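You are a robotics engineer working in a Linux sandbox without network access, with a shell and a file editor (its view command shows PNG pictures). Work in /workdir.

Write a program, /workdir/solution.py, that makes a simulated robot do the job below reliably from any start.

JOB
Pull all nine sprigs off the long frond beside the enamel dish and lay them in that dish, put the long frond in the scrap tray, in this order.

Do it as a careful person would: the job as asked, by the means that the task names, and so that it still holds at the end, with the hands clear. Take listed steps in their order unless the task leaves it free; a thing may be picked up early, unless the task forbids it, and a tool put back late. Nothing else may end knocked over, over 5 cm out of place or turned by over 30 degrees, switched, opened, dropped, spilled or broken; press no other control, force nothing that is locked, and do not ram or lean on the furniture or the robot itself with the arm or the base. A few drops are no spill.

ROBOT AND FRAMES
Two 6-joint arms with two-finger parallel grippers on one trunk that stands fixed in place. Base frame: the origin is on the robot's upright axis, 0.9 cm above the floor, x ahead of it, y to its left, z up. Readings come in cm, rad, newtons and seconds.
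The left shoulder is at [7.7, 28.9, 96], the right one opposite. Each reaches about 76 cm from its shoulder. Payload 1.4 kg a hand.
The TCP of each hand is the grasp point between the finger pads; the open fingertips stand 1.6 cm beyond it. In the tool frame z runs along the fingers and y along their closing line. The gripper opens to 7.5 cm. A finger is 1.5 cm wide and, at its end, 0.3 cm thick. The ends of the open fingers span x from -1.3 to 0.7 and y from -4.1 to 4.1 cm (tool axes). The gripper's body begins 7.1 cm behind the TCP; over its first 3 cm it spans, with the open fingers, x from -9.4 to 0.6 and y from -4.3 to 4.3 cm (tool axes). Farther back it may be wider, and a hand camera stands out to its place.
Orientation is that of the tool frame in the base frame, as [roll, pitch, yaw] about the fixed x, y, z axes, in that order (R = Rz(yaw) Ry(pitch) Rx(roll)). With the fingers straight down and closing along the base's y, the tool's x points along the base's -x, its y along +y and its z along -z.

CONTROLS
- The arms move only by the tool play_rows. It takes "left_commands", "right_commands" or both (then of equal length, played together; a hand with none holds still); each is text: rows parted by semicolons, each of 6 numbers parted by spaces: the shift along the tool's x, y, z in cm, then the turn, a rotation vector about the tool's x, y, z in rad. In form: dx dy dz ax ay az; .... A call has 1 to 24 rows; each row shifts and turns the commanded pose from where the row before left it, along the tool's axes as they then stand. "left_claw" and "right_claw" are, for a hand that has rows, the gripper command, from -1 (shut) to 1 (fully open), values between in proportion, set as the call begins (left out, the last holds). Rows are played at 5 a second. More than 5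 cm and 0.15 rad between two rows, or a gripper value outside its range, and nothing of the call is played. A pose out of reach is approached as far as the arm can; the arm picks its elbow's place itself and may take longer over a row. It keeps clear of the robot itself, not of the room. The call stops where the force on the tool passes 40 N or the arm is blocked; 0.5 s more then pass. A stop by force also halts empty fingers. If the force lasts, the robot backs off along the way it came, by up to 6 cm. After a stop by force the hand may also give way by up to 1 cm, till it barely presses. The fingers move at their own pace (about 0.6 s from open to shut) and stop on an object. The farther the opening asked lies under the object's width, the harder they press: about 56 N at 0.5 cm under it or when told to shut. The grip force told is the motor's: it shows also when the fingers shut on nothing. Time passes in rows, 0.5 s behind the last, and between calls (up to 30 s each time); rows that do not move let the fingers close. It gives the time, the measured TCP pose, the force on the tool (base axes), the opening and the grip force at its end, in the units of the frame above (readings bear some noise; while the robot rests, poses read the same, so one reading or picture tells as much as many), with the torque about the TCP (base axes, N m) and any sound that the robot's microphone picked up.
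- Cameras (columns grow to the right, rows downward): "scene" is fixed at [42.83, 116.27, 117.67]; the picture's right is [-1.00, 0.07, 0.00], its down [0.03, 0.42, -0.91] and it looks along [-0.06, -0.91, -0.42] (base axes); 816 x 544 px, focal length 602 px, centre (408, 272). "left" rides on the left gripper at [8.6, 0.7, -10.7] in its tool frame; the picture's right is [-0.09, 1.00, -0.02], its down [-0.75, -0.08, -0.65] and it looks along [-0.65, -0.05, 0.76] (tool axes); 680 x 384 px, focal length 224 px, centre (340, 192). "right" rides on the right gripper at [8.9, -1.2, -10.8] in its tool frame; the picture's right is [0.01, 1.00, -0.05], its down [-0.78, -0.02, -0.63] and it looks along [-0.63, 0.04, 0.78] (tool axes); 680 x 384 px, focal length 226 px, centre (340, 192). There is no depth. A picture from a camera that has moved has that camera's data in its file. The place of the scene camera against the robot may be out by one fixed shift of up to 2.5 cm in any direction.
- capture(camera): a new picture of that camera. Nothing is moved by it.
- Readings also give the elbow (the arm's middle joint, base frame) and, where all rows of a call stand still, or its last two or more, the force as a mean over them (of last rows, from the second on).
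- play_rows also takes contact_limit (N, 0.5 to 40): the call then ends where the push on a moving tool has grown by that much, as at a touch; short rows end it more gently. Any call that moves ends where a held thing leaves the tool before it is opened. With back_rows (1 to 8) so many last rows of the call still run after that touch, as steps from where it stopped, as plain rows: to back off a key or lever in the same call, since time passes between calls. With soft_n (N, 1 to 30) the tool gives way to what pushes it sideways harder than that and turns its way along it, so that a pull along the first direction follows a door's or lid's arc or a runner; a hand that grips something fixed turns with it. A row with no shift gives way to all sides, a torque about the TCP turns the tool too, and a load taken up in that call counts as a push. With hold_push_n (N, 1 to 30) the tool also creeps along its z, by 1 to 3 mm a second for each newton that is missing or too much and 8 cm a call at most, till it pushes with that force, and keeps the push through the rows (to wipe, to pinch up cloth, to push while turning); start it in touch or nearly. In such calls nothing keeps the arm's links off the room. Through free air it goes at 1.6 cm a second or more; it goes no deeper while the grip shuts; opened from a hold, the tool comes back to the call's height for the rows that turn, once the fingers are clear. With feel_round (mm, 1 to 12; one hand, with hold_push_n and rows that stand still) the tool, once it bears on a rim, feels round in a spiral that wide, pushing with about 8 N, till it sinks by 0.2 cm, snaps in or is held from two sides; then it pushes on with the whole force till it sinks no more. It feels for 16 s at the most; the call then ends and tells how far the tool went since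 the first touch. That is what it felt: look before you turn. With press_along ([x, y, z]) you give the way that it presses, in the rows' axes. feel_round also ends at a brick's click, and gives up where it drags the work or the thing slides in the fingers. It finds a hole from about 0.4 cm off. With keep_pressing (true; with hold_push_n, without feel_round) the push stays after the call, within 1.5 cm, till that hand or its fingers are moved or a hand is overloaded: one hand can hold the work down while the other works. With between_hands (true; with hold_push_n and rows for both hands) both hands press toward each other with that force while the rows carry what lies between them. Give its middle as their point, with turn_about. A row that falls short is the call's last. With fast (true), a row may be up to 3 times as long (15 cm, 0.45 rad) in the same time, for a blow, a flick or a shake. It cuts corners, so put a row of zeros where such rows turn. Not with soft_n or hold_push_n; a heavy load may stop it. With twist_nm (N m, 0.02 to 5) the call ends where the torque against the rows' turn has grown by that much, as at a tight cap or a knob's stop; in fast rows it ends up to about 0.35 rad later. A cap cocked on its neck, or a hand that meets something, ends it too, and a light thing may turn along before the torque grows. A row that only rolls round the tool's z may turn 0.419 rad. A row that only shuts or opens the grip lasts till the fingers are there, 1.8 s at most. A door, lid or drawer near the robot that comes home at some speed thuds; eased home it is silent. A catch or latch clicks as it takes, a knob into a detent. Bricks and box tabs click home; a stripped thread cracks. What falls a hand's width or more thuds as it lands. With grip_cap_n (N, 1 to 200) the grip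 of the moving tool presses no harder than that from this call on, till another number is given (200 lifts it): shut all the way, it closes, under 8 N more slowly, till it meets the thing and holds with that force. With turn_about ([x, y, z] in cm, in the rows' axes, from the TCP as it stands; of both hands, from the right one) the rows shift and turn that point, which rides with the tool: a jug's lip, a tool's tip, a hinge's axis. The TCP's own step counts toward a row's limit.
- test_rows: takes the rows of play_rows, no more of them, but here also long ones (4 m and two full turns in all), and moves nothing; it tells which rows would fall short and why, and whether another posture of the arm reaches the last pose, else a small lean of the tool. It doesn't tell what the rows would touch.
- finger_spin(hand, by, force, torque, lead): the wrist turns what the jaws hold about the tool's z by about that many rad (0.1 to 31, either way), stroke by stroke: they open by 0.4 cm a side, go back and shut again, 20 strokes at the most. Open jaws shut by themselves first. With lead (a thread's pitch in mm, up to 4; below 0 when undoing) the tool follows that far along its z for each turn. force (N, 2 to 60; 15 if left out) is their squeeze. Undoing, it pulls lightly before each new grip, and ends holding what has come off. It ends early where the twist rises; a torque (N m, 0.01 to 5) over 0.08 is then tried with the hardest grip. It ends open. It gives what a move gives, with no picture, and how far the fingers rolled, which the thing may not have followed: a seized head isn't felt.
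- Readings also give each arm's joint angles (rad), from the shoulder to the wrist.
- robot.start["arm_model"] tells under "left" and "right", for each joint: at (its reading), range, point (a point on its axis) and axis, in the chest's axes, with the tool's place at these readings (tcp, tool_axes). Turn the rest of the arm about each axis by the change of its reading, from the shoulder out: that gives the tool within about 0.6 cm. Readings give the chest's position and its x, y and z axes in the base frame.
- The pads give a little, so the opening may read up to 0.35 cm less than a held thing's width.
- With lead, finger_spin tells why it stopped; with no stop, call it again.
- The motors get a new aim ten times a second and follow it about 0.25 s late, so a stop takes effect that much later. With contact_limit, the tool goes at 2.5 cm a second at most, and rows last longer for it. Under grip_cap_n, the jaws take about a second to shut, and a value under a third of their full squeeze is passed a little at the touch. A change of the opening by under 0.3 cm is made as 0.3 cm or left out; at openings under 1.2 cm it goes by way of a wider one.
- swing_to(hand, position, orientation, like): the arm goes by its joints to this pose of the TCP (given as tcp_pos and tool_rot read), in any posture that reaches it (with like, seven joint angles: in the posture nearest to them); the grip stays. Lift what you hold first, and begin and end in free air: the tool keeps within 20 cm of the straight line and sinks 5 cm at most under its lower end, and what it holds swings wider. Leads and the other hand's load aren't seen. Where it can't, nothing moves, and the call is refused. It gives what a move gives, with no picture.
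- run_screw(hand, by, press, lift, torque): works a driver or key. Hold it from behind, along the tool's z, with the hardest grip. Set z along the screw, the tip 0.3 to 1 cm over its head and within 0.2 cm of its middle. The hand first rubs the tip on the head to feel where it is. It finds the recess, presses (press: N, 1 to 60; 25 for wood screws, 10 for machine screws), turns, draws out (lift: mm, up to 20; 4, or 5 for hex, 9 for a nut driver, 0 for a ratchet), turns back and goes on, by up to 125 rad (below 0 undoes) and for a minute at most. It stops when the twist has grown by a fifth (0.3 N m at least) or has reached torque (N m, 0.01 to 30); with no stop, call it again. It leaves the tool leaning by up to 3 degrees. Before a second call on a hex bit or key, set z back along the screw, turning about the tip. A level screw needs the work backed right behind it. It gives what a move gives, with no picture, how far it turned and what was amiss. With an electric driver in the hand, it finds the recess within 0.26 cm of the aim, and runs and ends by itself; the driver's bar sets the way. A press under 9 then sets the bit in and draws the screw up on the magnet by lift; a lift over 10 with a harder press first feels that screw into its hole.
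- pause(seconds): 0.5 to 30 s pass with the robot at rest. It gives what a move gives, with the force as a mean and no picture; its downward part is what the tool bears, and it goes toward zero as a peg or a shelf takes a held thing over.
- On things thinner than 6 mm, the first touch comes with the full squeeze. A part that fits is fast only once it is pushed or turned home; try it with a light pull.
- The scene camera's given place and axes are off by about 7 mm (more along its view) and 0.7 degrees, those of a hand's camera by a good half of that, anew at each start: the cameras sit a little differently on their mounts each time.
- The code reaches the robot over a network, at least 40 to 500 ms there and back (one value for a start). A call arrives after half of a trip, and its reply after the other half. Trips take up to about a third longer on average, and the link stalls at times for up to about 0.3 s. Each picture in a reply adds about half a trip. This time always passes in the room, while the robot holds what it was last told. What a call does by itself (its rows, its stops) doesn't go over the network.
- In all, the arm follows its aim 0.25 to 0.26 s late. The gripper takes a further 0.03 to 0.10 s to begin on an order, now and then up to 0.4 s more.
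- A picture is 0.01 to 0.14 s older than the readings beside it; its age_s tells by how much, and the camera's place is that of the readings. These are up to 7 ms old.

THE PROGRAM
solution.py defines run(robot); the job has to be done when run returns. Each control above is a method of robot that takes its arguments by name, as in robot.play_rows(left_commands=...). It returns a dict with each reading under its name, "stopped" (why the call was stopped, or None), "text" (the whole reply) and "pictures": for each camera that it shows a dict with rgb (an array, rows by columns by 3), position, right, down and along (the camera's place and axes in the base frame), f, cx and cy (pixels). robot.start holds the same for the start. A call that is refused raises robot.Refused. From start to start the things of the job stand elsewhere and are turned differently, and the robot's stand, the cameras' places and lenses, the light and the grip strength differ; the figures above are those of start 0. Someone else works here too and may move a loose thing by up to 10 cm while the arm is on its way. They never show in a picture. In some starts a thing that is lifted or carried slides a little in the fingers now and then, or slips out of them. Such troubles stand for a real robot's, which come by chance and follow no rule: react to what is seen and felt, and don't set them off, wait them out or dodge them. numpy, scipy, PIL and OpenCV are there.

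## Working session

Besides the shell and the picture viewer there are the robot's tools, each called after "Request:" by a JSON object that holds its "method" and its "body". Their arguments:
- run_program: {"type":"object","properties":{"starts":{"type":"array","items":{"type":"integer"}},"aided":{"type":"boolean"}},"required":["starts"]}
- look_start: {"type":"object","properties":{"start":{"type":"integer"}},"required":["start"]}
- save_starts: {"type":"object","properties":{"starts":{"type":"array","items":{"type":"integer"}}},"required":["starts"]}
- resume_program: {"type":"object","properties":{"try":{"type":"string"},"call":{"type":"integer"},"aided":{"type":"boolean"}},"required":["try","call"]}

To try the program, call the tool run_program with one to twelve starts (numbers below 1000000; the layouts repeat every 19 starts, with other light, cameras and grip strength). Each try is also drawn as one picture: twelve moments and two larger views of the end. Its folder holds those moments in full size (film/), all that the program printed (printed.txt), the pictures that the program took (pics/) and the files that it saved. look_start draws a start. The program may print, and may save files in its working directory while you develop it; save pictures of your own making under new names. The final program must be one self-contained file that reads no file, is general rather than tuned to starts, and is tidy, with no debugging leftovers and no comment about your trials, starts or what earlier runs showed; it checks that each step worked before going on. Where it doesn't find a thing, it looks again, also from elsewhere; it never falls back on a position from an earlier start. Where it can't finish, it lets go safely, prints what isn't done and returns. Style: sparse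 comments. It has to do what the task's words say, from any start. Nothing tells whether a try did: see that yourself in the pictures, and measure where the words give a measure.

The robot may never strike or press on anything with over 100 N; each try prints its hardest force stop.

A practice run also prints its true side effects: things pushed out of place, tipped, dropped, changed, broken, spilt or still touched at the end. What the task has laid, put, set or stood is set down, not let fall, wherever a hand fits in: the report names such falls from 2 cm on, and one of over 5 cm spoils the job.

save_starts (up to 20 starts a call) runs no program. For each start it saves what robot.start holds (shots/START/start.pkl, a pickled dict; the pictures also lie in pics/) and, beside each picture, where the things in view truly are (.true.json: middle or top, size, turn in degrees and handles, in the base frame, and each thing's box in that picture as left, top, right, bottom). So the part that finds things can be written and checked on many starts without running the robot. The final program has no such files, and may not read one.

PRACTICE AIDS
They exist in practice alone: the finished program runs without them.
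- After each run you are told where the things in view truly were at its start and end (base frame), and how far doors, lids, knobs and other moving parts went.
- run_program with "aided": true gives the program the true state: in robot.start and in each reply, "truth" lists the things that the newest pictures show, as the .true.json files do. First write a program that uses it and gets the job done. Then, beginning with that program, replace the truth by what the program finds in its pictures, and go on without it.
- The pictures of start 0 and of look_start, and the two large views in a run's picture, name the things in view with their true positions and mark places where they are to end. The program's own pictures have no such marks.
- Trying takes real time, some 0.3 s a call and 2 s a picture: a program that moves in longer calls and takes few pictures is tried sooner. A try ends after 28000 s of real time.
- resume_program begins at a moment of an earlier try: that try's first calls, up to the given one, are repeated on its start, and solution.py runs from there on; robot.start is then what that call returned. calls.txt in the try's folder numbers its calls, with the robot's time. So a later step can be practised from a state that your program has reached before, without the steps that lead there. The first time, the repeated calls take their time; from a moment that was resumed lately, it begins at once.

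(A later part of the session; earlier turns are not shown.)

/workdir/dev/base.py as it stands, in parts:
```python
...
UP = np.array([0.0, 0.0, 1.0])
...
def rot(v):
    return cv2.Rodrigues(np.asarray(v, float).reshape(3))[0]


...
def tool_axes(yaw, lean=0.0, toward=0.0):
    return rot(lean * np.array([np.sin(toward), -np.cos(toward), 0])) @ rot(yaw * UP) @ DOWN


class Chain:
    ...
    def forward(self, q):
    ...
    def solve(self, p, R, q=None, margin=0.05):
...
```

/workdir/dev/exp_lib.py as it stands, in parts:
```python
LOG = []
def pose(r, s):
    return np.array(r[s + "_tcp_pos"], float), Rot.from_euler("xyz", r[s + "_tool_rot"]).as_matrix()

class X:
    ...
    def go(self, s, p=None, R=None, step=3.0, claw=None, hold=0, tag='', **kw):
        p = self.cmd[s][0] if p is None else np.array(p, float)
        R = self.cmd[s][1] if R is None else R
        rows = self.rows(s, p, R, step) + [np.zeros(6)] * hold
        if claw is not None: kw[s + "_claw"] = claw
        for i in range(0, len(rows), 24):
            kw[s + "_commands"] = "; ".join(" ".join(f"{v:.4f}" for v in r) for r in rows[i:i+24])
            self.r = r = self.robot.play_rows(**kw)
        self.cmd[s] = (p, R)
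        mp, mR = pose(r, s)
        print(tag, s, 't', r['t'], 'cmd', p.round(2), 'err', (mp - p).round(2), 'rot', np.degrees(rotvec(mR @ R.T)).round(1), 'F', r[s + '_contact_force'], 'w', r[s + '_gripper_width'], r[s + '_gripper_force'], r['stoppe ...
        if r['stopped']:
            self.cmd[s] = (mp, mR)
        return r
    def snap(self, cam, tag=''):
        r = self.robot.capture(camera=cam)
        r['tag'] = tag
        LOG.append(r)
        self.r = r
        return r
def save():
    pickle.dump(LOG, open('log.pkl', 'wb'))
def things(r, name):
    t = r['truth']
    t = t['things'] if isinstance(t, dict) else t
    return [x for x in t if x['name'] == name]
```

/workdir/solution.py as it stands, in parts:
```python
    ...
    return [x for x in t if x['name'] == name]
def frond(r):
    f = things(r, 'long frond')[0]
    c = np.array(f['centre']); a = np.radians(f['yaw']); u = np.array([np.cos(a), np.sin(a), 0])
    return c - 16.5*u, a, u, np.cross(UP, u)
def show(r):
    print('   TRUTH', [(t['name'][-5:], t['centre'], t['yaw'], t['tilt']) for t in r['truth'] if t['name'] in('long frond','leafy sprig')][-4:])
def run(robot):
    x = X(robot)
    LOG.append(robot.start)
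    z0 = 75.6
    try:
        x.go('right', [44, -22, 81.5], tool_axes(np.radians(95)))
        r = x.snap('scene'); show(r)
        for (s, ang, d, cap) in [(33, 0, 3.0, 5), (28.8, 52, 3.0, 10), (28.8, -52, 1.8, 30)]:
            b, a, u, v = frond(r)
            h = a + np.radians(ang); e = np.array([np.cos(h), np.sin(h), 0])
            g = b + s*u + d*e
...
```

View /workdir/v/a.png

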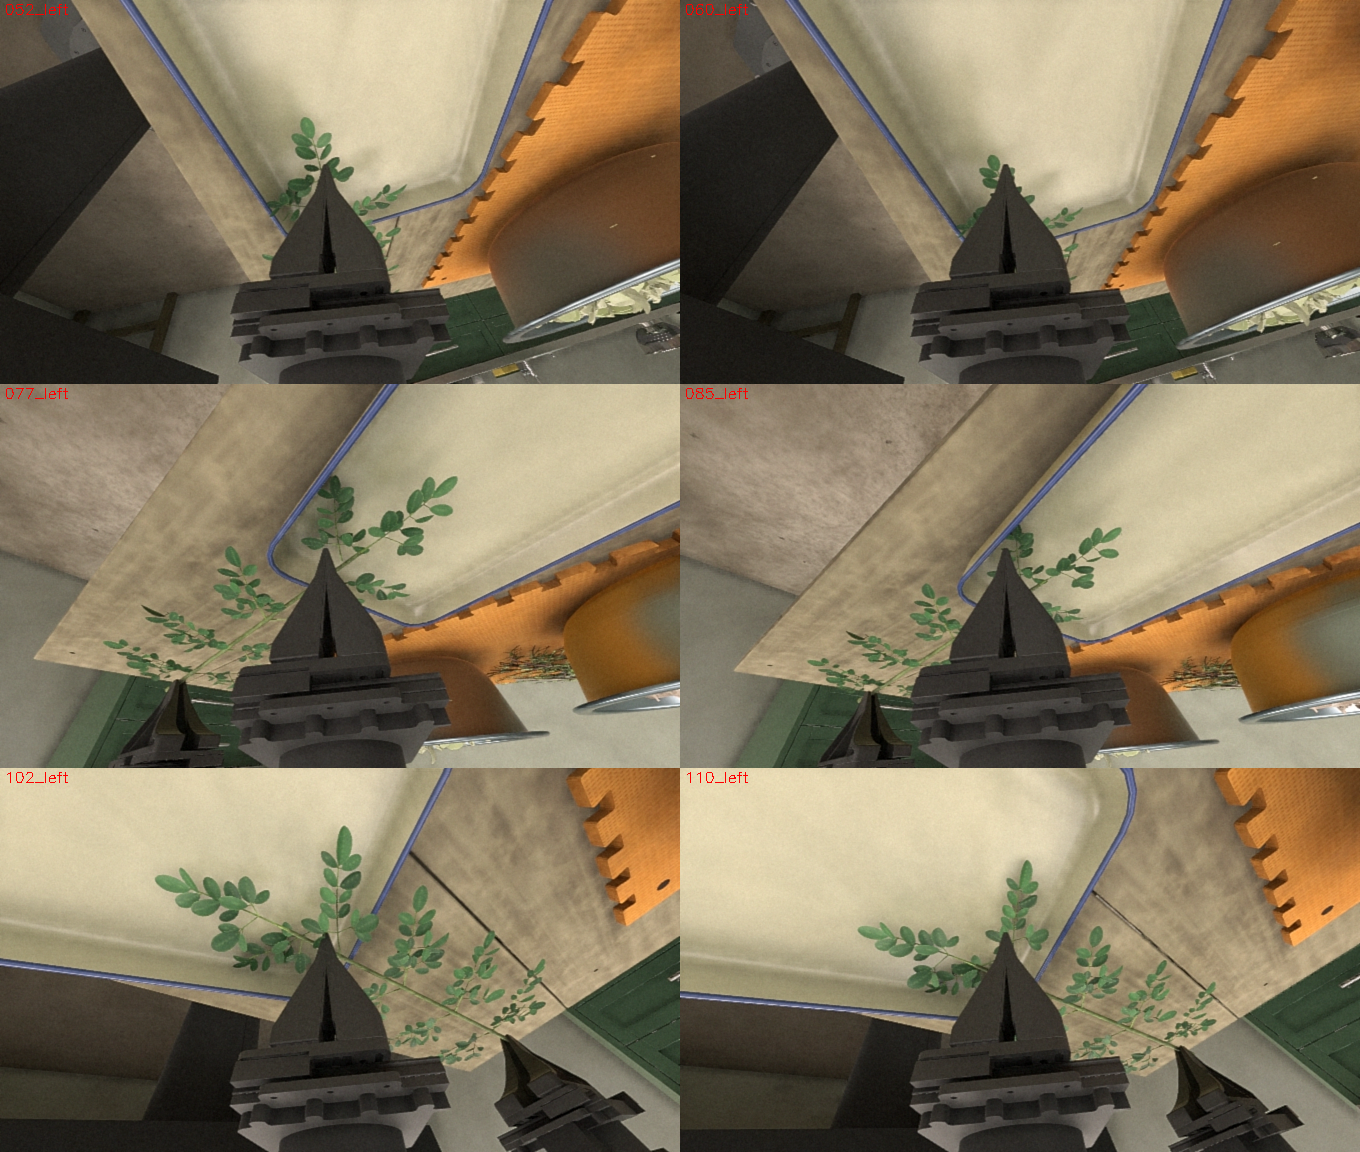

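```bash
cd /workdir; python3 - <<'EOF'
s=open('dev/exp_lib.py').read()
s=s.replace("r['stopped'], list(r['pictures']), r.get('sound',''))","(r['stopped'] or '')[:90], [l for l in r['text'].split('\\n') if not l.startswith(('left','right','chest','t:','stopped'))])")
s=s.replace("        print(tag, s,","        if tag: print(tag, s,")
s+='''
def frond(r):
    f = things(r, 'long frond')[0]
    c = np.array(f['centre']); a = np.radians(f['yaw']); u = np.array([np.cos(a), np.sin(a), 0])
    return c - 16.5*u, a, u, np.cross(UP, u)
LAST = {}
def show(r):
    out = []
    for t in r['truth']:
        k = tuple(t['size'])
        if 'centre' in t:
            v = np.r_[t['centre'], t['yaw']/10, t['tilt']/10]
            if k in LAST and np.abs(v - LAST[k]).max() > 0.15: out.append((k[:2], t['centre'], t['yaw'], t['tilt']))
            LAST[k] = v
    print('   MOVED', len(out), out[-3:])
'''
open('dev/exp_lib.py','w').write(s)
EOF
cat > dev/e3.py <<'EOF'
def run(robot):
    x = X(robot)
    LOG.append(robot.start)
    z0 = 75.6
    r = robot.start; show(r)
    try:
        for (s, ang, d, cap, w) in [(33, 0, 6, 5, 1), (33, 0, 5, 5, 1), (33, 0, 4, 5, 1), (33, 0, 3, 5, 1), (33, 0, 2, 5, 1), (33, 0, 1, 5, -.3), (31, 0, 0, 5, -.6)]:
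            b, a, u, v = frond(r)
            h = a + np.radians(ang); e = np.array([np.cos(h), np.sin(h), 0])
            g = b + s*u + d*e; g[2] = z0
            R = tool_axes(h)
            x.go('right', g + [0,0,6], R, claw=w)
            x.go('right', g + [0,0,1.5], R, step=.5, tag=f'down {s} {d}')
            x.go('right', hold=6, claw=-1, grip_cap_n=cap, tag='close')
            r = x.snap('right'); show(r)
            x.go('right', hold=3, claw=w)
            x.go('right', g + [0,0,6], R)
            r = x.snap('scene'); show(r)
        for (s, ang, d, side) in [(33,0,4,0),(33,0,4,1.2),(7,62,4,0),(7,62,4,2),(7,62,1,0),(7,62,8,0)]:
            b, a, u, v = frond(r)
            h = a + np.radians(ang); e = np.array([np.cos(h), np.sin(h), 0])
            g = b + s*u + d*e + side*np.cross(UP,e); g[2] = z0
            R = tool_axes(h if ang==0 else h-np.pi)
            x.go('right', g + [0,0,5], R, claw=-1)
            x.go('right', g + [0,0,1.2], R, step=.3, tag=f'probe {s} {d} {side}', contact_limit=2)
            print('   height', x.r['right_tcp_pos'][2]-z0-1.7)
            x.go('right', g + [0,0,5], R)
            r = x.snap('scene'); show(r)
    finally:
        save()
EOF
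cat dev/base.py dev/exp_lib.py dev/e3.py > solution.py
```

```text
(no output)
```

Request:
{"method": "run_program", "body": {"starts": [7], "aided": true}}

```text
start 7: the program ran to its end; ended at 109 s after 73 calls; force stops 0; side effects: the hand isn't clear of long sprig; picture: runs/006_start7/film.png
truly, at the start (base frame, cm): enamel dish middle [45.2, 17.3, 77.1], turned 102.0 degrees; leafy sprig middle [51.1, -30.1, 76.5], turned 99.0 degrees; leafy sprig middle [42.4, -32.0, 76.5], turned 99.0 degrees; leafy sprig middle [49.4, -22.8, 76.5], turned 99.0 degrees; leafy sprig middle [41.3, -24.4, 76.5], turned 99.0 degrees; leafy sprig middle [47.9, -15.2, 76.5], turned 99.0 degrees; leafy sprig middle [40.8, -16.1, 76.5], turned 99.0 degrees; leafy sprig middle [46.7, -8.6, 76.5], turned 99.0 degrees; leafy sprig middle [40.2, -9.1, 76.5], turned 99.0 degrees; leafy sprig middle [42.2, -3.7, 76.5], turned 99.0 degrees; long frond middle [45.6, -23.6, 75.9], turned 99.0 degrees; scrap tray top [40.7, 60.4, 76.0], turned 90.0 degrees
truly, at the end (base frame, cm): enamel dish middle [45.2, 17.3, 77.1], turned 102.0 degrees; leafy sprig middle [54.3, -30.4, 76.5], turned 102.0 degrees; leafy sprig middle [45.6, -32.8, 76.5], turned 102.0 degrees; leafy sprig middle [52.2, -23.2, 76.5], turned 102.0 degrees; leafy sprig middle [44.2, -25.2, 76.5], turned 102.0 degrees; leafy sprig middle [50.3, -15.7, 76.5], turned 102.0 degrees; leafy sprig middle [43.0, -17.0, 76.5], turned 103.0 degrees; leafy sprig middle [48.8, -9.2, 76.5], turned 102.0 degrees; leafy sprig middle [42.3, -10.0, 76.5], turned 102.0 degrees; leafy sprig middle [44.3, -4.4, 76.5], turned 92.0 degrees; long frond middle [48.4, -24.2, 75.9], turned 102.0 degrees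; scrap tray top [40.7, 60.4, 76.0], turned 90.0 degrees
6 1.87] rot [ 0.1 -0.3 -0.2] F [-2.6, -2.1, 7.0] w 2.72 0.2  ['heard: pop']
close right t 69.7 cmd [44.46 -7.07 77.1 ] err [-0.03 -0.03  1.9 ] rot [-0.5 -0.4 -0.3] F [-0.9, 0.1, 6.4] w 0.0 1.7  ['heard: snap']
   MOVED 9 [((4.4, 6.5), [49.9, -9.5, 76.5], 96.0, 0), ((5.6, 5.4), [43.4, -9.7, 76.5], 96.0, 1), ((33.0, 0.6), [48.0, -24.4, 75.9], 96.0, 0)]
   MOVED 9 [((4.4, 6.5), [49.1, -9.2, 76.5], 101.0, 0), ((5.6, 5.4), [42.7, -9.9, 76.5], 101.0, 0), ((33.0, 0.6), [48.6, -24.1, 75.9], 101.0, 0)]
down 31 0 right t 76.8 cmd [45.83 -9.87 77.1 ] err [0.13 0.04 1.9 ] rot [ 0.2 -0.2 -0.3] F [-1.2, -0.9, 6.4] w 1.6 0.0  ['heard: pop']
close right t 79.5 cmd [45.83 -9.87 77.1 ] err [0.54 0.12 1.91] rot [ 0.2 -1.4 -0.2] F [0.2, 0.8, 6.1] w 0.0 45.0  ['heard: snap']
   MOVED 6 [((4.4, 6.5), [48.8, -9.2, 76.5], 102.0, 0), ((5.6, 5.4), [42.3, -10.0, 76.5], 102.0, 0), ((33.0, 0.6), [48.4, -24.2, 75.9], 102.0, 0)]
   MOVED 0 []
probe 33 4 0 right t 85.8 cmd [44.14 -4.15 76.8 ] err [-0.16 -0.15  3.45] rot [ 0.1 -0.   0. ] F [0.1, 0.2, -0.7] w 0.0 11.0 stopped in row 3 (right hand): the force on the tool changed by as much as was asked; the  []
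   height 2.9500000000000055
   MOVED 0 []
probe 33 4 1.2 right t 89.5 cmd [42.96 -4.4  76.8 ] err [0.22 0.05 3.1 ] rot [-0.   0.1  0. ] F [-0.7, -0.4, 0.0] w 0.0 11.4 stopped in row 6 (right hand): the force on the tool changed by as much as was asked; the  []
   height 2.600000000000011
   MOVED 0 []
probe 7 4 0 right t 96.5 cmd [ 46.53 -32.39  76.8 ] err [-0.18 -0.05  2.41] rot [-0.1  0.1  0.4] F [-0.4, -0.1, 0.6] w 0.0 11.6 stopped in row 7 (right hand): the force on the tool changed by as much as was asked; the  []
   height 1.9099999999999995
   MOVED 0 []
probe 7 4 2 right t 99.8 cmd [ 45.98 -34.31  76.8 ] err [0.13 0.3  3.54] rot [-0.1 -0.1 -0.5] F [-0.1, 0.0, -0.2] w 0.0 11.7 stopped in row 3 (right hand): the force on the tool changed by as much as was asked; the  []
   height 3.040000000000009
   MOVED 0 []
probe 7 1 0 right t 103.2 cmd [ 49.41 -33.22  76.8 ] err [-0.   -0.31  3.81] rot [ 0.  -0.3 -0. ] F [1.1, -0.1, -0.4] w 0.0 11.5 stopped in row 2 (right hand): the force on the tool changed by as much as was asked; the  []
   height 3.310000000000005
   MOVED 0 []
probe 7 8 0 right t 108.0 cmd [ 42.69 -31.29  76.8 ] err [0.01 0.04 2.23] rot [0.  0.3 0.1] F [-0.8, -0.7, 0.4] w 0.0 11.7 stopped in row 9 (right hand): the force on the tool changed by as much as was asked; the  []
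   height 1.7300000000000069
   MOVED 0 []
```

```bash
cd /workdir; d=$(ls -d runs/*/ | tail -1); cut -c1-200 $d/printed.txt | head -32
```

```text
   MOVED 0 []
down 33 6 right t 6.5 cmd [42.08 -1.38 77.1 ] err [0.11 0.13 0.39] rot [ 0.3  0.1 -0.3] F [0.2, -0.5, 0.7] w 7.5 0.0  []
close right t 11.9 cmd [42.08 -1.38 77.1 ] err [0.25 0.21 0.39] rot [ 0.2 -0.5 -0. ] F [-0.4, 0.9, 0.2] w 2.24 3.6  []
   MOVED 10 [((5.6, 5.4), [40.7, -9.2, 76.5], 96.0, 0), ((6.6, 4.5), [42.9, -3.9, 76.5], 96.0, 0), ((33.0, 0.6), [45.3, -23.9, 75.9], 96.0, 0)]
   MOVED 0 []
down 33 5 right t 18.6 cmd [43.05 -2.52 77.1 ] err [-0.09  0.06  0.4 ] rot [ 0.5  0.4 -0.1] F [-0.7, 0.5, 4.5] w 7.48 0.0  []
close right t 23.9 cmd [43.05 -2.52 77.1 ] err [0.31 0.18 0.34] rot [ 0.3 -0.6  0.3] F [0.7, -0.5, 1.1] w 2.84 3.2  []
   MOVED 10 [((5.6, 5.4), [41.2, -9.6, 76.5], 93.0, 0), ((6.6, 4.5), [43.7, -4.4, 76.5], 93.0, 0), ((33.0, 0.6), [44.8, -24.6, 75.9], 93.0, 0)]
   MOVED 0 []
down 33 4 right t 30.6 cmd [43.73 -4.13 77.1 ] err [0.13 0.25 0.36] rot [ 0.3 -0.  -0. ] F [0.8, 0.6, 2.2] w 7.5 0.1  []
close right t 34.7 cmd [43.73 -4.13 77.1 ] err [0.28 0.24 0.34] rot [ 0.4 -0.5  0. ] F [-0.8, -0.1, -0.1] w 3.68 5.9  []
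   MOVED 6 [((4.4, 6.5), [47.9, -9.9, 76.5], 92.0, 0), ((5.6, 5.4), [41.4, -9.6, 76.5], 92.0, 0), ((6.6, 4.5), [44.1, -4.4, 76.5], 92.0, 0)]
   MOVED 0 []
down 33 3 right t 41.2 cmd [44.22 -5.11 77.1 ] err [-0.06  0.27  0.41] rot [ 0.5  0.3 -0.1] F [-1.0, 0.5, 0.2] w 7.48 0.0  []
close right t 45.6 cmd [44.22 -5.11 77.1 ] err [0.05 0.13 0.31] rot [ 0.4 -0.1 -0.1] F [0.1, -0.5, 0.7] w 3.92 3.2  []
   MOVED 5 [((5.6, 5.4), [41.6, -9.6, 76.5], 92.0, 0), ((6.6, 4.5), [44.3, -4.4, 76.5], 92.0, 0), ((33.0, 0.6), [45.1, -24.7, 75.9], 92.0, 0)]
   MOVED 0 []
down 33 2 right t 52.1 cmd [44.45 -6.21 77.1 ] err [0.01 0.23 1.77] rot [ 0.8 -0.1 -0.1] F [0.1, 0.8, 6.0] w 7.5 0.1  ['heard: pop']
close right t 58.7 cmd [44.45 -6.21 77.1 ] err [-0.74  0.03  1.76] rot [-0.2  1.2 -0.2] F [-2.1, -0.5, 5.1] w 0.0 1.5  []
   MOVED 9 [((4.4, 6.5), [50.4, -10.9, 76.6], 86.0, 2), ((5.6, 5.4), [44.0, -9.8, 76.5], 86.0, 2), ((33.0, 0.6), [45.8, -25.1, 76.4], 86.0, 2)]
   MOVED 9 [((4.4, 6.5), [48.5, -9.3, 76.6], 100.0, 0), ((5.6, 5.4), [42.1, -9.8, 76.7], 100.0, 0), ((33.0, 0.6), [47.5, -24.3, 76.0], 100.0, 0)]
down 33 1 right t 66.2 cmd [44.46 -7.07 77.1 ] err [0.07 0.06 1.87] rot [ 0.1 -0.3 -0.2] F [-2.6, -2.1, 7.0] w 2.72 0.2  ['heard: pop']
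close right t 69.7 cmd [44.46 -7.07 77.1 ] err [-0.03 -0.03  1.9 ] rot [-0.5 -0.4 -0.3] F [-0.9, 0.1, 6.4] w 0.0 1.7  ['heard: snap']
   MOVED 9 [((4.4, 6.5), [49.9, -9.5, 76.5], 96.0, 0), ((5.6, 5.4), [43.4, -9.7, 76.5], 96.0, 1), ((33.0, 0.6), [48.0, -24.4, 75.9], 96.0, 0)]
   MOVED 9 [((4.4, 6.5), [49.1, -9.2, 76.5], 101.0, 0), ((5.6, 5.4), [42.7, -9.9, 76.5], 101.0, 0), ((33.0, 0.6), [48.6, -24.1, 75.9], 101.0, 0)]
down 31 0 right t 76.8 cmd [45.83 -9.87 77.1 ] err [0.13 0.04 1.9 ] rot [ 0.2 -0.2 -0.3] F [-1.2, -0.9, 6.4] w 1.6 0.0  ['heard: pop']
close right t 79.5 cmd [45.83 -9.87 77.1 ] err [0.54 0.12 1.91] rot [ 0.2 -1.4 -0.2] F [0.2, 0.8, 6.1] w 0.0 45.0  ['heard: snap']
   MOVED 6 [((4.4, 6.5), [48.8, -9.2, 76.5], 102.0, 0), ((5.6, 5.4), [42.3, -10.0, 76.5], 102.0, 0), ((33.0, 0.6), [48.4, -24.2, 75.9], 102.0, 0)]
   MOVED 0 []
probe 33 4 0 right t 85.8 cmd [44.14 -4.15 76.8 ] err [-0.16 -0.15  3.45] rot [ 0.1 -0.   0. ] F [0.1, 0.2, -0.7] w 0.0 11.0 stopped in row 3 (right hand): the force on the tool changed by as much as 
   height 2.9500000000000055
   MOVED 0 []
```

```bash
cd /workdir; python3 - <<'EOF'
s=open('dev/exp_lib.py').read()
s=s.replace("        mp, mR = pose(r, s)\n","        mp, mR = pose(r, s)\n        r['cmd'] = (s, p, R); r['tag'] = 'move'; LOG.append(r)\n")
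open('dev/exp_lib.py','w').write(s)
EOF
cat > dev/e4.py <<'EOF'
def run(robot):
    x = X(robot)
    r = robot.start
    r['tag'] = 'start'
    LOG.append(r)
    ch = {s: Chain(r, s) for s in ('left', 'right')}
    def view(s, spot, yaw, h, ahead):
        e = np.array([np.cos(yaw), np.sin(yaw), 0])
        base = ch[s].points[0]
        tw = np.arctan2(spot[1] - base[1], spot[0] - base[0])
        for lean in np.arange(0, 0.9, 0.05):
            R = tool_axes(yaw, lean, tw)
            ray = R @ np.array([-np.sin(ahead), 0, np.cos(ahead)])
            cam = spot - ray * h / -ray[2]
            p = cam - R @ np.array([8.8, 0, -10.8])
            if ch[s].solve(p, R, margin=0.08) is not None:
                return p, R
    try:
        b, a, u, v = frond(r)
        for i, (s, dy, h) in enumerate([(20, 0, 32), (4, .2, 21), (14, .1, 21), (24, -.1, 21), (34, -.2, 21), (41, -.5, 21)]):
            p, R = view('right', b + s*u, a - np.pi/2 + dy, h, 0.47 if i else 0.35)
            x.go('right', p, R, claw=-0.95)
            b, a, u, v = frond(x.snap('right', 'survey' if i else 'over'))
        g = b + 2.5*u
        for lean in np.arange(0, 0.8, 0.05):
            R = rot(lean*u*-1) @ tool_axes(a, 0.4, a)
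            if ch['right'].solve(g + [0,0,5], R) is not None:
                x.go('right', g + [0,0,9], R, claw=0)
                x.go('right', g + [0,0,4.5], R)
                x.snap('right', 'butt')
                break
        else: print('butt unreachable')
        d = things(r, 'enamel dish')[0]; c = np.array(d['centre'])
        for yaw, lean in [(-0.5, 0.3), (-1.57, 0.3), (-2.3, 0.1), (0.5, 0.3)]:
            R = tool_axes(yaw, lean, yaw); p = c + [-3, 0, 6]
            if ch['left'].solve(p, R) is None: continue
            x.go('left', p + [0,0,3], R, claw=1)
            x.go('left', p, R, step=1)
            x.snap('left', 'dish')
            if yaw == -0.5:
                for dp in [(0.5,0,0),(0.5,0,0),(0,0.5,0),(0,0.5,0),(-0.5,0,0),(-0.5,0,0),(0,-0.5,0),(0,-0.5,0),(0,0,.5),(0,0,.5),(0,0,-.5),(0,0,-.5)]:
                    x.go('left', x.cmd['left'][0] + dp)
                x.go('left', p + [2,2,-2]); x.go('left', p); x.snap('left', 'dish')
        t = things(r, 'scrap tray')[0]; c = np.array(t['top'])
        p, R = view('left', c, np.radians(t['yaw']) - np.pi/2, 30, 0.35)
        x.go('left', p, R); x.snap('left', 'tray')
    finally:
        save()
EOF
cat dev/base.py dev/exp_lib.py dev/e4.py > solution.py
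```

```text
(no output)
```

Request:
{"method": "run_program", "body": {"starts": [4,5,6,11,13], "aided": true}}

```text
start 4: the program ran to its end; ended at 48 s after 41 calls; force stops 0; side effects: none; picture: runs/007_start4/film.png
truly, at the start (base frame, cm): enamel dish middle [53.0, 3.0, 76.0], turned 82.0 degrees; leafy sprig middle [62.0, -44.7, 75.4], turned 97.0 degrees; leafy sprig middle [53.2, -46.1, 75.4], turned 97.0 degrees; leafy sprig middle [60.7, -37.2, 75.4], turned 97.0 degrees; leafy sprig middle [52.5, -38.4, 75.4], turned 97.0 degrees; leafy sprig middle [59.5, -29.5, 75.4], turned 97.0 degrees; leafy sprig middle [52.4, -30.1, 75.4], turned 97.0 degrees; leafy sprig middle [58.6, -23.0, 75.4], turned 97.0 degrees; leafy sprig middle [52.2, -23.1, 75.4], turned 97.0 degrees; leafy sprig middle [54.4, -17.8, 75.4], turned 97.0 degrees; long frond middle [56.8, -37.8, 74.8], turned 97.0 degrees; scrap tray top [55.5, 42.4, 74.9], turned 92.0 degrees
truly, at the end (base frame, cm): enamel dish middle [53.0, 3.0, 76.0], turned 82.0 degrees; leafy sprig middle [62.0, -44.7, 75.4], turned 97.0 degrees; leafy sprig middle [53.2, -46.1, 75.4], turned 97.0 degrees; leafy sprig middle [60.7, -37.2, 75.4], turned 97.0 degrees; leafy sprig middle [52.5, -38.4, 75.4], turned 97.0 degrees; leafy sprig middle [59.5, -29.5, 75.4], turned 97.0 degrees; leafy sprig middle [52.4, -30.1, 75.4], turned 97.0 degrees; leafy sprig middle [58.6, -23.0, 75.4], turned 97.0 degrees; leafy sprig middle [52.2, -23.1, 75.4], turned 97.0 degrees; leafy sprig middle [54.4, -17.8, 75.4], turned 97.0 degrees; long frond middle [56.8, -37.8, 74.8], turned 97.0 degrees; scrap tray top [55.5, 42.4, 74.9], turned 92.0 degrees; scrap tray middle [55.5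, 42.4, 76.3], turned 92.0 degrees; moringa sprig middle [73.2, 51.6, 75.8], turned 88.0 degrees; moringa sprig middle [74.2, 53.7, 76.9], turned 88.0 degrees; moringa sprig middle [77.9, 49.0, 77.3], turned 88.0 degrees
butt unreachable

start 5: the program ran to its end; ended at 63 s after 44 calls; force stops 0; side effects: none; picture: runs/007_start5/film.png
truly, at the start (base frame, cm): enamel dish middle [49.0, 16.4, 77.3], turned 101.0 degrees; leafy sprig middle [47.9, -35.5, 76.7], turned 69.0 degrees; leafy sprig middle [39.4, -32.7, 76.7], turned 69.0 degrees; leafy sprig middle [50.1, -28.2, 76.7], turned 69.0 degrees; leafy sprig middle [42.3, -25.6, 76.7], turned 69.0 degrees; leafy sprig middle [52.5, -20.9, 76.7], turned 69.0 degrees; leafy sprig middle [46.0, -18.2, 76.7], turned 69.0 degrees; leafy sprig middle [54.8, -14.6, 76.7], turned 69.0 degrees; leafy sprig middle [48.9, -11.8, 76.7], turned 69.0 degrees; leafy sprig middle [53.4, -8.1, 76.7], turned 69.0 degrees; long frond middle [46.4, -27.0, 76.1], turned 69.0 degrees; scrap tray top [51.0, 59.1, 76.2], turned 87.0 degrees
truly, at the end (base frame, cm): enamel dish middle [49.0, 16.4, 77.3], turned 101.0 degrees; leafy sprig middle [47.9, -35.5, 76.7], turned 69.0 degrees; leafy sprig middle [39.4, -32.7, 76.7], turned 69.0 degrees; leafy sprig middle [50.1, -28.2, 76.7], turned 69.0 degrees; leafy sprig middle [42.3, -25.6, 76.7], turned 69.0 degrees; leafy sprig middle [52.5, -20.9, 76.7], turned 69.0 degrees; leafy sprig middle [46.0, -18.2, 76.7], turned 69.0 degrees; leafy sprig middle [54.8, -14.6, 76.7], turned 69.0 degrees; leafy sprig middle [48.9, -11.8, 76.7], turned 69.0 degrees; leafy sprig middle [53.4, -8.1, 76.7], turned 69.0 degrees; long frond middle [46.4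, -27.0, 76.1], turned 69.0 degrees; scrap tray top [51.0, 59.1, 76.2], turned 87.0 degrees; scrap tray middle [51.0, 59.1, 77.5], turned 87.0 degrees; moringa sprig middle [67.6, 62.5, 77.1], turned 89.0 degrees; moringa sprig middle [68.6, 64.5, 78.2], turned 89.0 degrees; moringa sprig middle [72.4, 60.0, 78.6], turned 89.0 degrees

start 6: the program ran to its end; ended at 46 s after 41 calls; force stops 0; side effects: none; picture: runs/007_start6/film.png
truly, at the start (base frame, cm): enamel dish middle [35.3, 18.7, 75.6], turned 100.0 degrees; leafy sprig middle [52.3, -27.5, 75.0], turned 111.0 degrees; leafy sprig middle [44.1, -31.1, 75.0], turned 111.0 degrees; leafy sprig middle [49.1, -20.6, 75.0], turned 111.0 degrees; leafy sprig middle [41.5, -23.9, 75.0], turned 111.0 degrees; leafy sprig middle [45.9, -13.5, 75.0], turned 111.0 degrees; leafy sprig middle [39.3, -15.8, 75.0], turned 111.0 degrees; leafy sprig middle [43.4, -7.3, 75.0], turned 111.0 degrees; leafy sprig middle [37.2, -9.2, 75.0], turned 111.0 degrees; leafy sprig middle [38.0, -3.4, 75.0], turned 111.0 degrees; long frond middle [45.5, -22.2, 74.4], turned 111.0 degrees; scrap tray top [35.4, 56.9, 74.5], turned 112.0 degrees; steel bowl middle [66.0, 30.5, 80.7], turned 97.0 degrees
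truly, at the end (base frame, cm): enamel dish middle [35.3, 18.7, 75.6], turned 100.0 degrees; leafy sprig middle [52.3, -27.5, 75.0], turned 111.0 degrees; leafy sprig middle [44.1, -31.1, 75.0], turned 111.0 degrees; leafy sprig middle [49.1, -20.6, 75.0], turned 111.0 degrees; leafy sprig middle [41.5, -23.9, 75.0], turned 111.0 degrees; leafy sprig middle [45.9, -13.5, 75.0], turned 111.0 degrees; leafy sprig middle [39.3, -15.8, 75.0], turned 111.0 degrees; leafy sprig middle [43.4, -7.3, 75.0], turned 111.0 degrees; leafy sprig middle [37.2, -9.2, 75.0], turned 111.0 degrees; leafy sprig middle [38.0, -3.4, 75.0], turned 111.0 degrees; long frond middle [45.5, -22.2, 74.4], turned 111.0 degrees; scrap tray top [35.4, 56.9, 74.5], turned 112.0 degrees; scrap tray middle [35.4, 56.9, 75.9], turned 112.0 degrees; moringa sprig middle [50.3, 66.6, 75.5], turned 97.0 degrees; moringa sprig middle [51.0, 68.8, 76.6], turned 97.0 degrees; moringa sprig middle [55.4, 64.8, 76.9], turned 97.0 degrees
butt unreachable

start 11: the program ran to its end; ended at 57 s after 41 calls; force stops 0; side effects: none; picture: runs/007_start11/film.png
truly, at the start (base frame, cm): enamel dish middle [51.4, 29.6, 76.5], turned 93.0 degrees; leafy sprig middle [61.7, -18.7, 75.9], turned 110.0 degrees; leafy sprig middle [53.4, -22.2, 75.9], turned 110.0 degrees; leafy sprig middle [58.6, -11.8, 75.9], turned 110.0 degrees; leafy sprig middle [51.0, -14.9, 75.9], turned 110.0 degrees; leafy sprig middle [55.6, -4.7, 75.9], turned 110.0 degrees; leafy sprig middle [48.9, -6.9, 75.9], turned 110.0 degrees; leafy sprig middle [53.3, 1.5, 75.9], turned 110.0 degrees; leafy sprig middle [47.0, -0.1, 75.9], turned 110.0 degrees; leafy sprig middle [47.9, 5.6, 75.9], turned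 110.0 degrees; long frond middle [55.0, -13.4, 75.3], turned 110.0 degrees; scrap tray top [53.1, 65.9, 75.4], turned 92.0 degrees
truly, at the end (base frame, cm): enamel dish middle [51.4, 29.6, 76.5], turned 93.0 degrees; leafy sprig middle [61.7, -18.7, 75.9], turned 110.0 degrees; leafy sprig middle [53.4, -22.2, 75.9], turned 110.0 degrees; leafy sprig middle [58.6, -11.8, 75.9], turned 110.0 degrees; leafy sprig middle [51.0, -14.9, 75.9], turned 110.0 degrees; leafy sprig middle [55.6, -4.7, 75.9], turned 110.0 degrees; leafy sprig middle [48.9, -6.9, 75.9], turned 110.0 degrees; leafy sprig middle [53.3, 1.5, 75.9], turned 110.0 degrees; leafy sprig middle [47.0, -0.1, 75.9], turned 110.0 degrees; leafy sprig middle [47.9, 5.6, 75.9], turned 110.0 degrees; long frond middle [55.0, -13.4, 75.3], turned 110.0 degrees; scrap tray top [53.1, 65.9, 75.4], turned 92.0 degrees; scrap tray middle [53.1, 65.9, 76.8], turned 92.0 degrees; moringa sprig middle [66.7, 75.6, 76.3], turned 96.0 degrees; moringa sprig middle [67.5, 77.8, 77.4], turned 96.0 degrees; moringa sprig middle [71.8, 73.8, 77.8], turned 96.0 degrees

start 13: the program ran to its end; ended at 48 s after 44 calls; force stops 0; side effects: none; picture: runs/007_start13/film.png
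truly, at the start (base frame, cm): enamel dish middle [41.7, 14.6, 76.4], turned 98.0 degrees; leafy sprig middle [43.4, -33.2, 75.8], turned 62.0 degrees; leafy sprig middle [35.3, -29.3, 75.8], turned 62.0 degrees; leafy sprig middle [46.6, -26.3, 75.8], turned 62.0 degrees; leafy sprig middle [39.1, -22.7, 75.8], turned 62.0 degrees; leafy sprig middle [49.9, -19.3, 75.8], turned 62.0 degrees; leafy sprig middle [43.8, -15.8, 75.8], turned 62.0 degrees; leafy sprig middle [53.0, -13.4, 75.8], turned 62.0 degrees; leafy sprig middle [47.6, -9.9, 75.8], turned 62.0 degrees; leafy sprig middle [52.4, -6.7, 75.8], turned 62.0 degrees; long frond middle [43.0, -24.6, 75.2], turned 62.0 degrees; scrap tray top [40.2, 57.1, 75.3], turned 82.0 degrees; steel bowl middle [69.6, 28.5, 81.4], turned 81.0 degrees
truly, at the end (base frame, cm): enamel dish middle [41.7, 14.6, 76.4], turned 98.0 degrees; leafy sprig middle [43.4, -33.2, 75.8], turned 62.0 degrees; leafy sprig middle [35.3, -29.3, 75.8], turned 62.0 degrees; leafy sprig middle [46.6, -26.3, 75.8], turned 62.0 degrees; leafy sprig middle [39.1, -22.7, 75.8], turned 62.0 degrees; leafy sprig middle [49.9, -19.3, 75.8], turned 62.0 degrees; leafy sprig middle [43.8, -15.8, 75.8], turned 62.0 degrees; leafy sprig middle [53.0, -13.4, 75.8], turned 62.0 degrees; leafy sprig middle [47.6, -9.9, 75.8], turned 62.0 degrees; leafy sprig middle [52.4, -6.7, 75.8], turned 62.0 degrees; long frond middle [43.0, -24.6, 75.2], turned 62.0 degrees; scrap tray top [40.2, 57.1, 75.3], turned 82.0 degrees; scrap tray middle [40.2, 57.1, 76.6], turned 82.0 degrees; moringa sprig middle [57.2, 65.4, 76.2], turned 94.0 degrees; moringa sprig middle [58.0, 67.6, 77.3], turned 94.0 degrees; moringa sprig middle [62.2, 63.4, 77.7],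 turned 94.0 degrees
```

```bash
cd /workdir; cat > dev/lag.py <<'EOF'
exec(open('dev/base.py').read()); exec(open('dev/exp_lib.py').read())
np.set_printoptions(linewidth=200,suppress=True)
for n in (4,5,6,11,13):
    L=pickle.load(open(f'runs/007_start{n}/log.pkl','rb'))
    ch={s:Chain(L[0],s) for s in('left','right')}
    prev={};E=[];D=[];FK=[]
    for r in L:
        if r['tag']!='move': continue
        s,p,R=r['cmd'];q=np.array(r[s+'_joint angles']);mp,mR=pose(r,s)
        FK.append(np.linalg.norm(ch[s].forward(q)[0]-mp))
        qm=ch[s].solve(mp,mR,q,0);qc=ch[s].solve(p,R,q,0)
        if qc is None or qm is None: print('unreach');continue
        e=(qc-qm)[ch[s].free]*1000
        if s in prev:
            d=(qc-prev[s])[ch[s].free]*1000
            E.append(e);D.append(d)
            if n==5 and s=='left' and len(E)<22: print(d.round().astype(int),e.round().astype(int),(mp-p).round(2))
        prev[s]=qc
    E=np.array(E);D=np.array(D)
    print(n,'fk err',np.round(np.max(FK),2),'lag+',[np.median(E[D[:,j]>40,j]).round() for j in range(6)],'lag-',[np.median(E[D[:,j]<-40,j]).round() for j in range(6)])
EOF
python3 dev/lag.py | sed 's/np.float64//g'
python3 - <<'EOF'
import pickle,cv2,numpy as np
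rows=[]
for n in (4,5,6,11):
    L=pickle.load(open(f'/workdir/runs/007_start{n}/log.pkl','rb'))
    g=lambda t:[list(r['pictures'].values())[0]['rgb'][...,::-1] for r in L if r['tag']==t]
    rows.append(np.hstack([g('over')[0],g('survey')[2],g('tray')[0]]))
cv2.imwrite('/workdir/v/a.png',cv2.resize(np.vstack(rows),None,fx=.75,fy=.75,interpolation=cv2.INTER_AREA))
EOF
```

```text
4 fk err 0.11 lag+ [(1.0), (3.0), (5.0), (0.0), (4.0), (3.0)] lag- [(-0.0), (-3.0), (-1.0), (-5.0), (-5.0), (-1.0)]
[   0   43   60 -103    0    0] [ 0  5  3 -5 -5  1] [0.07 0.07 0.27]
[ -4  17 -27  11  -1  -4] [-1  3 -1 -1 -6  0] [-0.01  0.07  0.1 ]
[ -4  17 -28  11  -1  -4] [-2  4  0  1 -6 -1] [0.08 0.   0.18]
[-11  -5   9  -3  -3 -11] [-2  1  5  0 -6 -1] [ 0.16 -0.03  0.15]
[-11  -5   8  -3  -3 -11] [-1 -5 10 -4 -5  0] [ 0.18 -0.02  0.04]
[  3 -17  28 -11   1   3] [ -1 -10   7 -10  -6   2] [-0.1   0.09 -0.25]
[  4 -17  27 -11   1   3] [  2  -8   9 -13  -5   5] [-0.03  0.18 -0.11]
[12  5 -8  2  3 11] [  2  -3   2 -10  -2   7] [-0.17  0.22 -0.11]
[11  5 -9  3  3 11] [ 2  2 -3 -7  1  6] [-0.19  0.15  0.  ]
[ 0 -8 -9 17  0  0] [ 2 -5 -1  0  1  6] [-0.06  0.11 -0.24]
[ 0 -8 -9 17  0  0] [  1 -11  -1   1   1   4] [-0.11  0.07 -0.44]
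[  0   8   9 -17   0   0] [ 1 -6  8 -5  1  5] [ 0.09  0.03 -0.04]
[  0   8   9 -17   0   0] [  0   2   8 -10   0   3] [0.06 0.   0.27]
[-59  80 -46 -30 -17 -57] [-3  3  0 -9 -6 -1] [-0.18  0.01  0.1 ]
5 fk err 0.1 lag+ [(0.0), (8.0), (-1.0), (4.0), (0.0), (3.0)] lag- [(-3.0), (-10.0), (-1.0), (-0.0), (-6.0), (-4.0)]
6 fk err 0.1 lag+ [(2.0), (5.0), (5.0), (4.0), (4.0), (4.0)] lag- [(-1.0), (-6.0), (-5.0), (-3.0), (-2.0), (-4.0)]
unreach
11 fk err 0.09 lag+ [(0.0), (6.0), (2.0), (-5.0), (5.0), (4.0)] lag- [(0.0), (-4.0), (3.0), (-2.0), (-3.0), (-4.0)]
13 fk err 0.08 lag+ [(-0.0), (4.0), (4.0), (5.0), (5.0), (1.0)] lag- [(-2.0), (-5.0), (1.0), (-3.0), (-2.0), (-3.0)]
```

View /workdir/v/a.png

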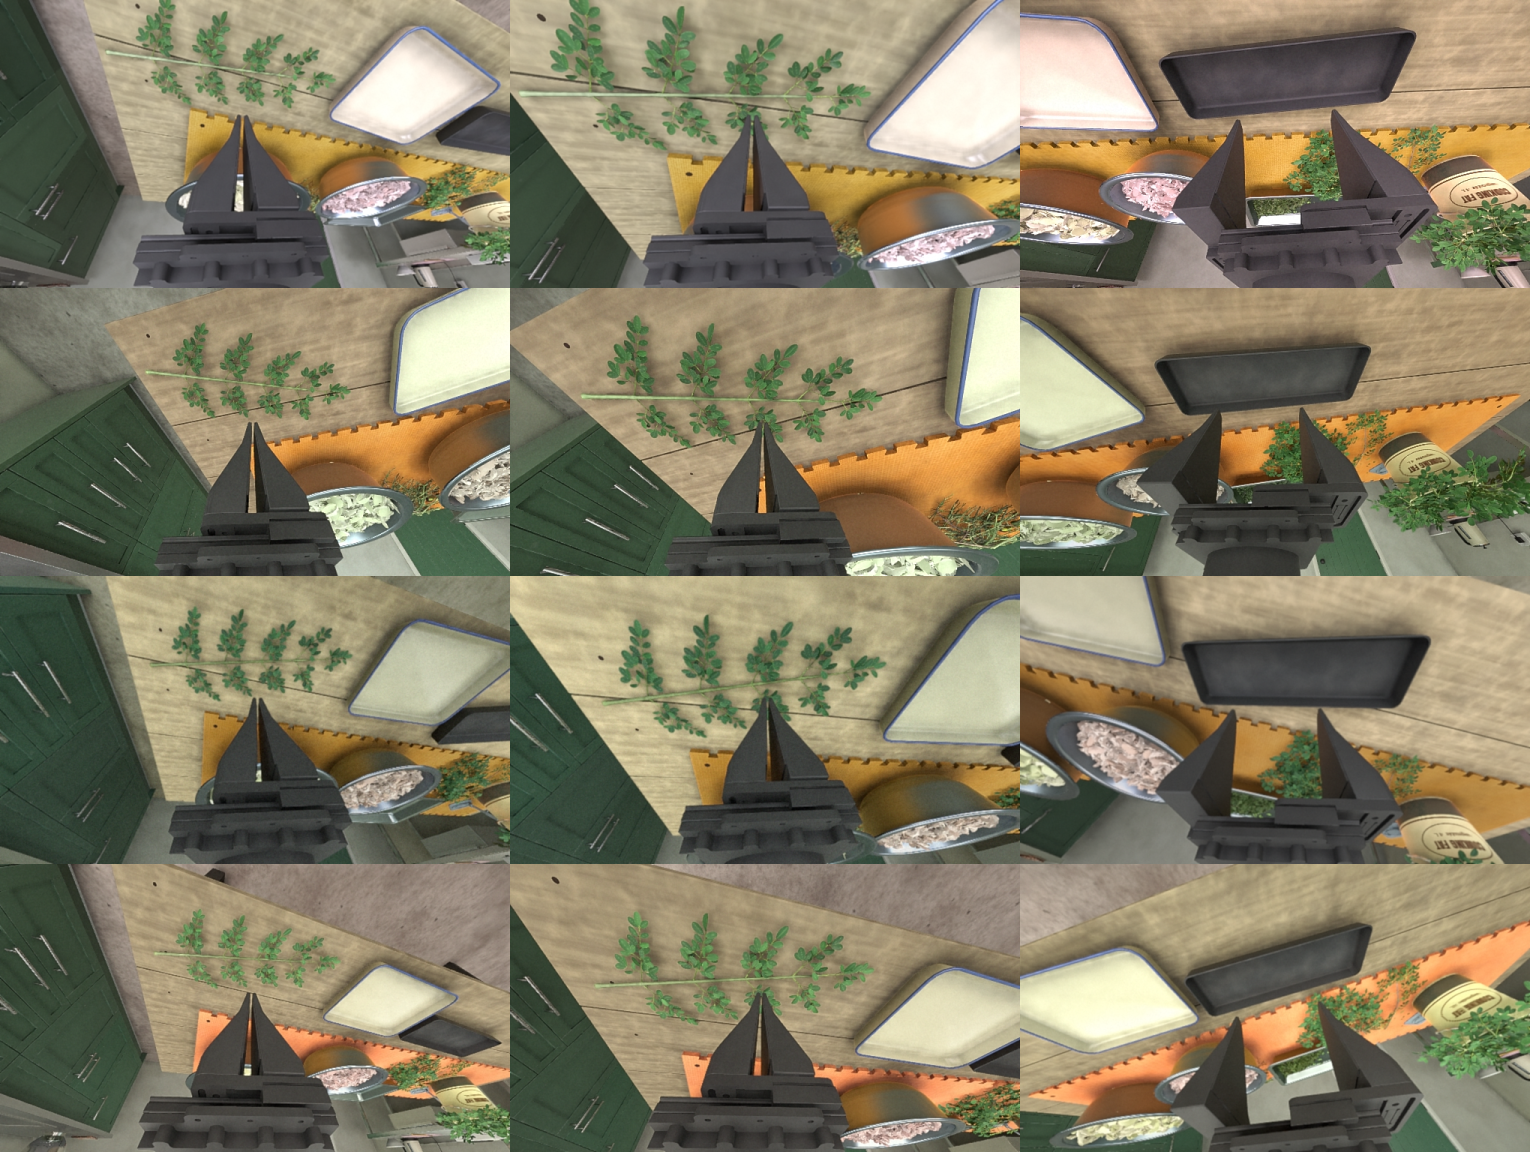

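```bash
cd /workdir; cat > dev/sfm.py <<'EOF'
exec(open('dev/base.py').read()); exec(open('dev/exp_lib.py').read())
import time, sys
from scipy.optimize import least_squares
from scipy import ndimage
np.set_printoptions(linewidth=200,suppress=True,precision=2)
class View:
    def __init__(s, r, cam):
        p=r['pictures'][cam]
        s.rgb=np.asarray(p['rgb']); s.p=np.array(p['position'],float)
        s.R=Rot.from_matrix(np.array([p['right'],p['down'],p['along']],float).T).as_matrix()
        s.f=p['f']; s.c=np.array([p['cx'],p['cy']])-0.5
        if cam!='scene': s.tcp,s.tool=pose(r,cam)
        g=np.log(cv2.GaussianBlur(s.rgb.astype(np.float32),(0,0),0.6)+8)
        s.green=g[...,1]-0.75*g[...,0]-0.25*g[...,2]
        s.grey=g@np.float32([.4,.4,.2])
    def px(s,P):
        d=(P-s.p)@s.R
        return s.c+s.f*d[...,:2]/np.maximum(d[...,2:],1e-3)
    def rays(s,uv):
        d=np.concatenate([(uv-s.c)/s.f,np.ones(uv.shape[:-1]+(1,))],-1)@s.R.T
        return d/np.linalg.norm(d,axis=-1,keepdims=True)
    def sample(s,img,P):
        m=s.px(P).astype(np.float32)
        return cv2.remap(img,m,None,cv2.INTER_LINEAR,borderValue=(np.nan,)*3 if img.dtype!=np.uint8 else 0)
def grid(o,u,S,x0=-5,x1=45,y=13):
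    gx,gy=np.meshgrid(np.arange(x0,x1,1/S),np.arange(-y,y,1/S))
    return o+gx[...,None]*u+gy[...,None]*np.cross(UP,u)
def tracks(V,P):
    ims=[];ok=[];gs=[]
    for v in V:
        g=v.sample(v.grey,P);good=np.isfinite(g);g=np.where(good,g,np.nanmedian(g)).astype(np.float32)
        gr=np.nan_to_num(v.sample(v.green,P)); gr=np.clip(gr-np.median(gr[good])-.15,0,.3)*good
        gs.append(cv2.GaussianBlur(gr.astype(np.float32),(0,0),3))
        g=g-cv2.GaussianBlur(g,(0,0),6)
        g=g/np.sqrt(cv2.GaussianBlur(g*g,(0,0),8)+.03**2)
        ims.append(np.clip(128+45*g,0,255).astype(np.uint8));ok.append(cv2.erode(good.astype(np.uint8),np.ones((15,15))))
    T=[]
    for i,v in enumerate(V):
        pts=cv2.goodFeaturesToTrack(ims[i],250,0.05,7,mask=ok[i],blockSize=7)[:,0]
        t=np.full((len(pts),len(V),2),np.nan)
        for j,w in enumerate(V):
            q=pts;good=np.ones(len(pts),bool)
            if j!=i:
                sh=np.array(cv2.minMaxLoc(cv2.matchTemplate(np.pad(gs[j],30),gs[i],cv2.TM_CCORR))[3],np.float32)-30
                kw=dict(winSize=(13,13),maxLevel=2,flags=cv2.OPTFLOW_USE_INITIAL_FLOW)
                q,st,er=cv2.calcOpticalFlowPyrLK(ims[i],ims[j],pts,pts+sh,**kw)
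                b,st2,_=cv2.calcOpticalFlowPyrLK(ims[j],ims[i],q,q-sh,**kw)
                good=(st[:,0]>0)&(st2[:,0]>0)&(np.linalg.norm(b-pts,axis=1)<.5)&(er[:,0]<22)
                good&=ndimage.map_coordinates(ok[j],q.T[::-1],order=0)>0
            W=P[0,0]+q[:,:1]*(P[0,1]-P[0,0])+q[:,1:]*(P[1,0]-P[0,0])
            t[good,j]=w.px(W)[good]
        T.append(t[np.isfinite(t[...,0]).sum(1)>=3])
    return np.concatenate(T)
def triangulate(V,T):
    seen=np.isfinite(T[...,0]);A=np.zeros((len(T),3,3));b=np.zeros((len(T),3))
    for j,v in enumerate(V):
        d=v.rays(np.nan_to_num(T[:,j]));M=(np.eye(3)-d[:,:,None]*d[:,None])*seen[:,j,None,None]
        A+=M;b+=M@v.p
    X=np.linalg.solve(A,b[...,None])[...,0]
    return X,np.nan_to_num(np.stack([v.px(X) for v in V],1)-T)
def adjust(V,T,base,x0,dist=False):
    n=len(V)
    def apply(x):
        for j,(v,(p,R)) in enumerate(zip(V,base)):
            e=x[4+6*j:10+6*j];Q=rot(v.tool@x[:3]*.07+e[:3]*.012)
            v.R=Q@R;v.p=v.tcp+Q@(p-v.tcp)+e[3:]*.2
    def und(x):
        d=(T-V[0].c)/V[0].f
        return V[0].c+V[0].f*d*(1+.05*dist*x[3]*(d*d).sum(-1,keepdims=True))
    def res(x):
        apply(x);X,e=triangulate(V,und(x))
        e=e.reshape(len(T),-1)/.4
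        e=e/np.sqrt(1+(e*e).sum(1,keepdims=True)/8)
        return np.r_[e.ravel(),x]
    def res0(x):
        apply(x);X,e=triangulate(V,T)
        return np.r_[e.ravel(),x]
    x=least_squares(res0,x0,loss='soft_l1',max_nfev=8).x
    x=least_squares(res,x,max_nfev=15).x
    apply(x);X,e=triangulate(V,und(x))
    return x,X,np.abs(e).max((1,2))
if __name__=='__main__':
  out=[]
  for n in (4,5,6,11,13):
    L=pickle.load(open(f'runs/007_start{n}/log.pkl','rb'))
    V=[View(r,'right') for r in L if r['tag'] in('over','survey')]
    b,a,u,w=frond(L[0]);t0=time.time()
    P=grid(b+[0,0,.4],u,10);base=[(v.p,v.R) for v in V];x=np.zeros(4+6*len(V))
    for it in range(2):
        T=tracks(V,P);x,X,e=adjust(V,T,base,x,it==1)
    good=e<.6
    gr=np.nanmedian([v.sample(cv2.dilate(v.green,np.ones((9,9))),X[None])[0] for v in V],0)
    bench=good&(gr<np.nanmedian(V[0].sample(V[0].green,P))+.15)&(abs(X[:,2]-b[2])<3)
    B=X[bench]-(b+16*u-[0,0,.3])
    pl=least_squares(lambda k:B[:,2]-B[:,:2]@k[:2]-k[2],[0,0,0],loss='cauchy',f_scale=.1)
    print(n,len(T),good.sum(),'med e',np.median(e).round(2),'rot',np.degrees(x[:3]*.07),'k1',(x[3]*.05).round(4),'bench',bench.sum(),np.degrees(pl.x[:2]),pl.x[2].round(2),np.median(abs(pl.fun)).round(2),'t',round(time.time()-t0,1))
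    print('    per view rot sd',np.degrees(x[4:].reshape(-1,6)[:,:3]*.012).std(0),'pos sd',(x[4:].reshape(-1,6)[:,3:]*.2).std(0))
    pickle.dump(([(v.p,v.R) for v in V],pl.x),open(f'v/ba{n}.pkl','wb'))
EOF
python3 dev/sfm.py 2>&1 | grep -v Warn
```

```text
Traceback (most recent call last):
  File "/workdir/dev/sfm.py", line 86, in <module>
    V=[View(r,'right') for r in L if r['tag'] in('over','survey')]
       ~~~~^^^^^^^^^^^
  File "/workdir/dev/sfm.py", line 12, in __init__
    if cam!='scene': s.tcp,s.tool=pose(r,cam)
                                  ~~~~^^^^^^^
  File "<string>", line 4, in pose
KeyError: 'right_tcp_pos'
```

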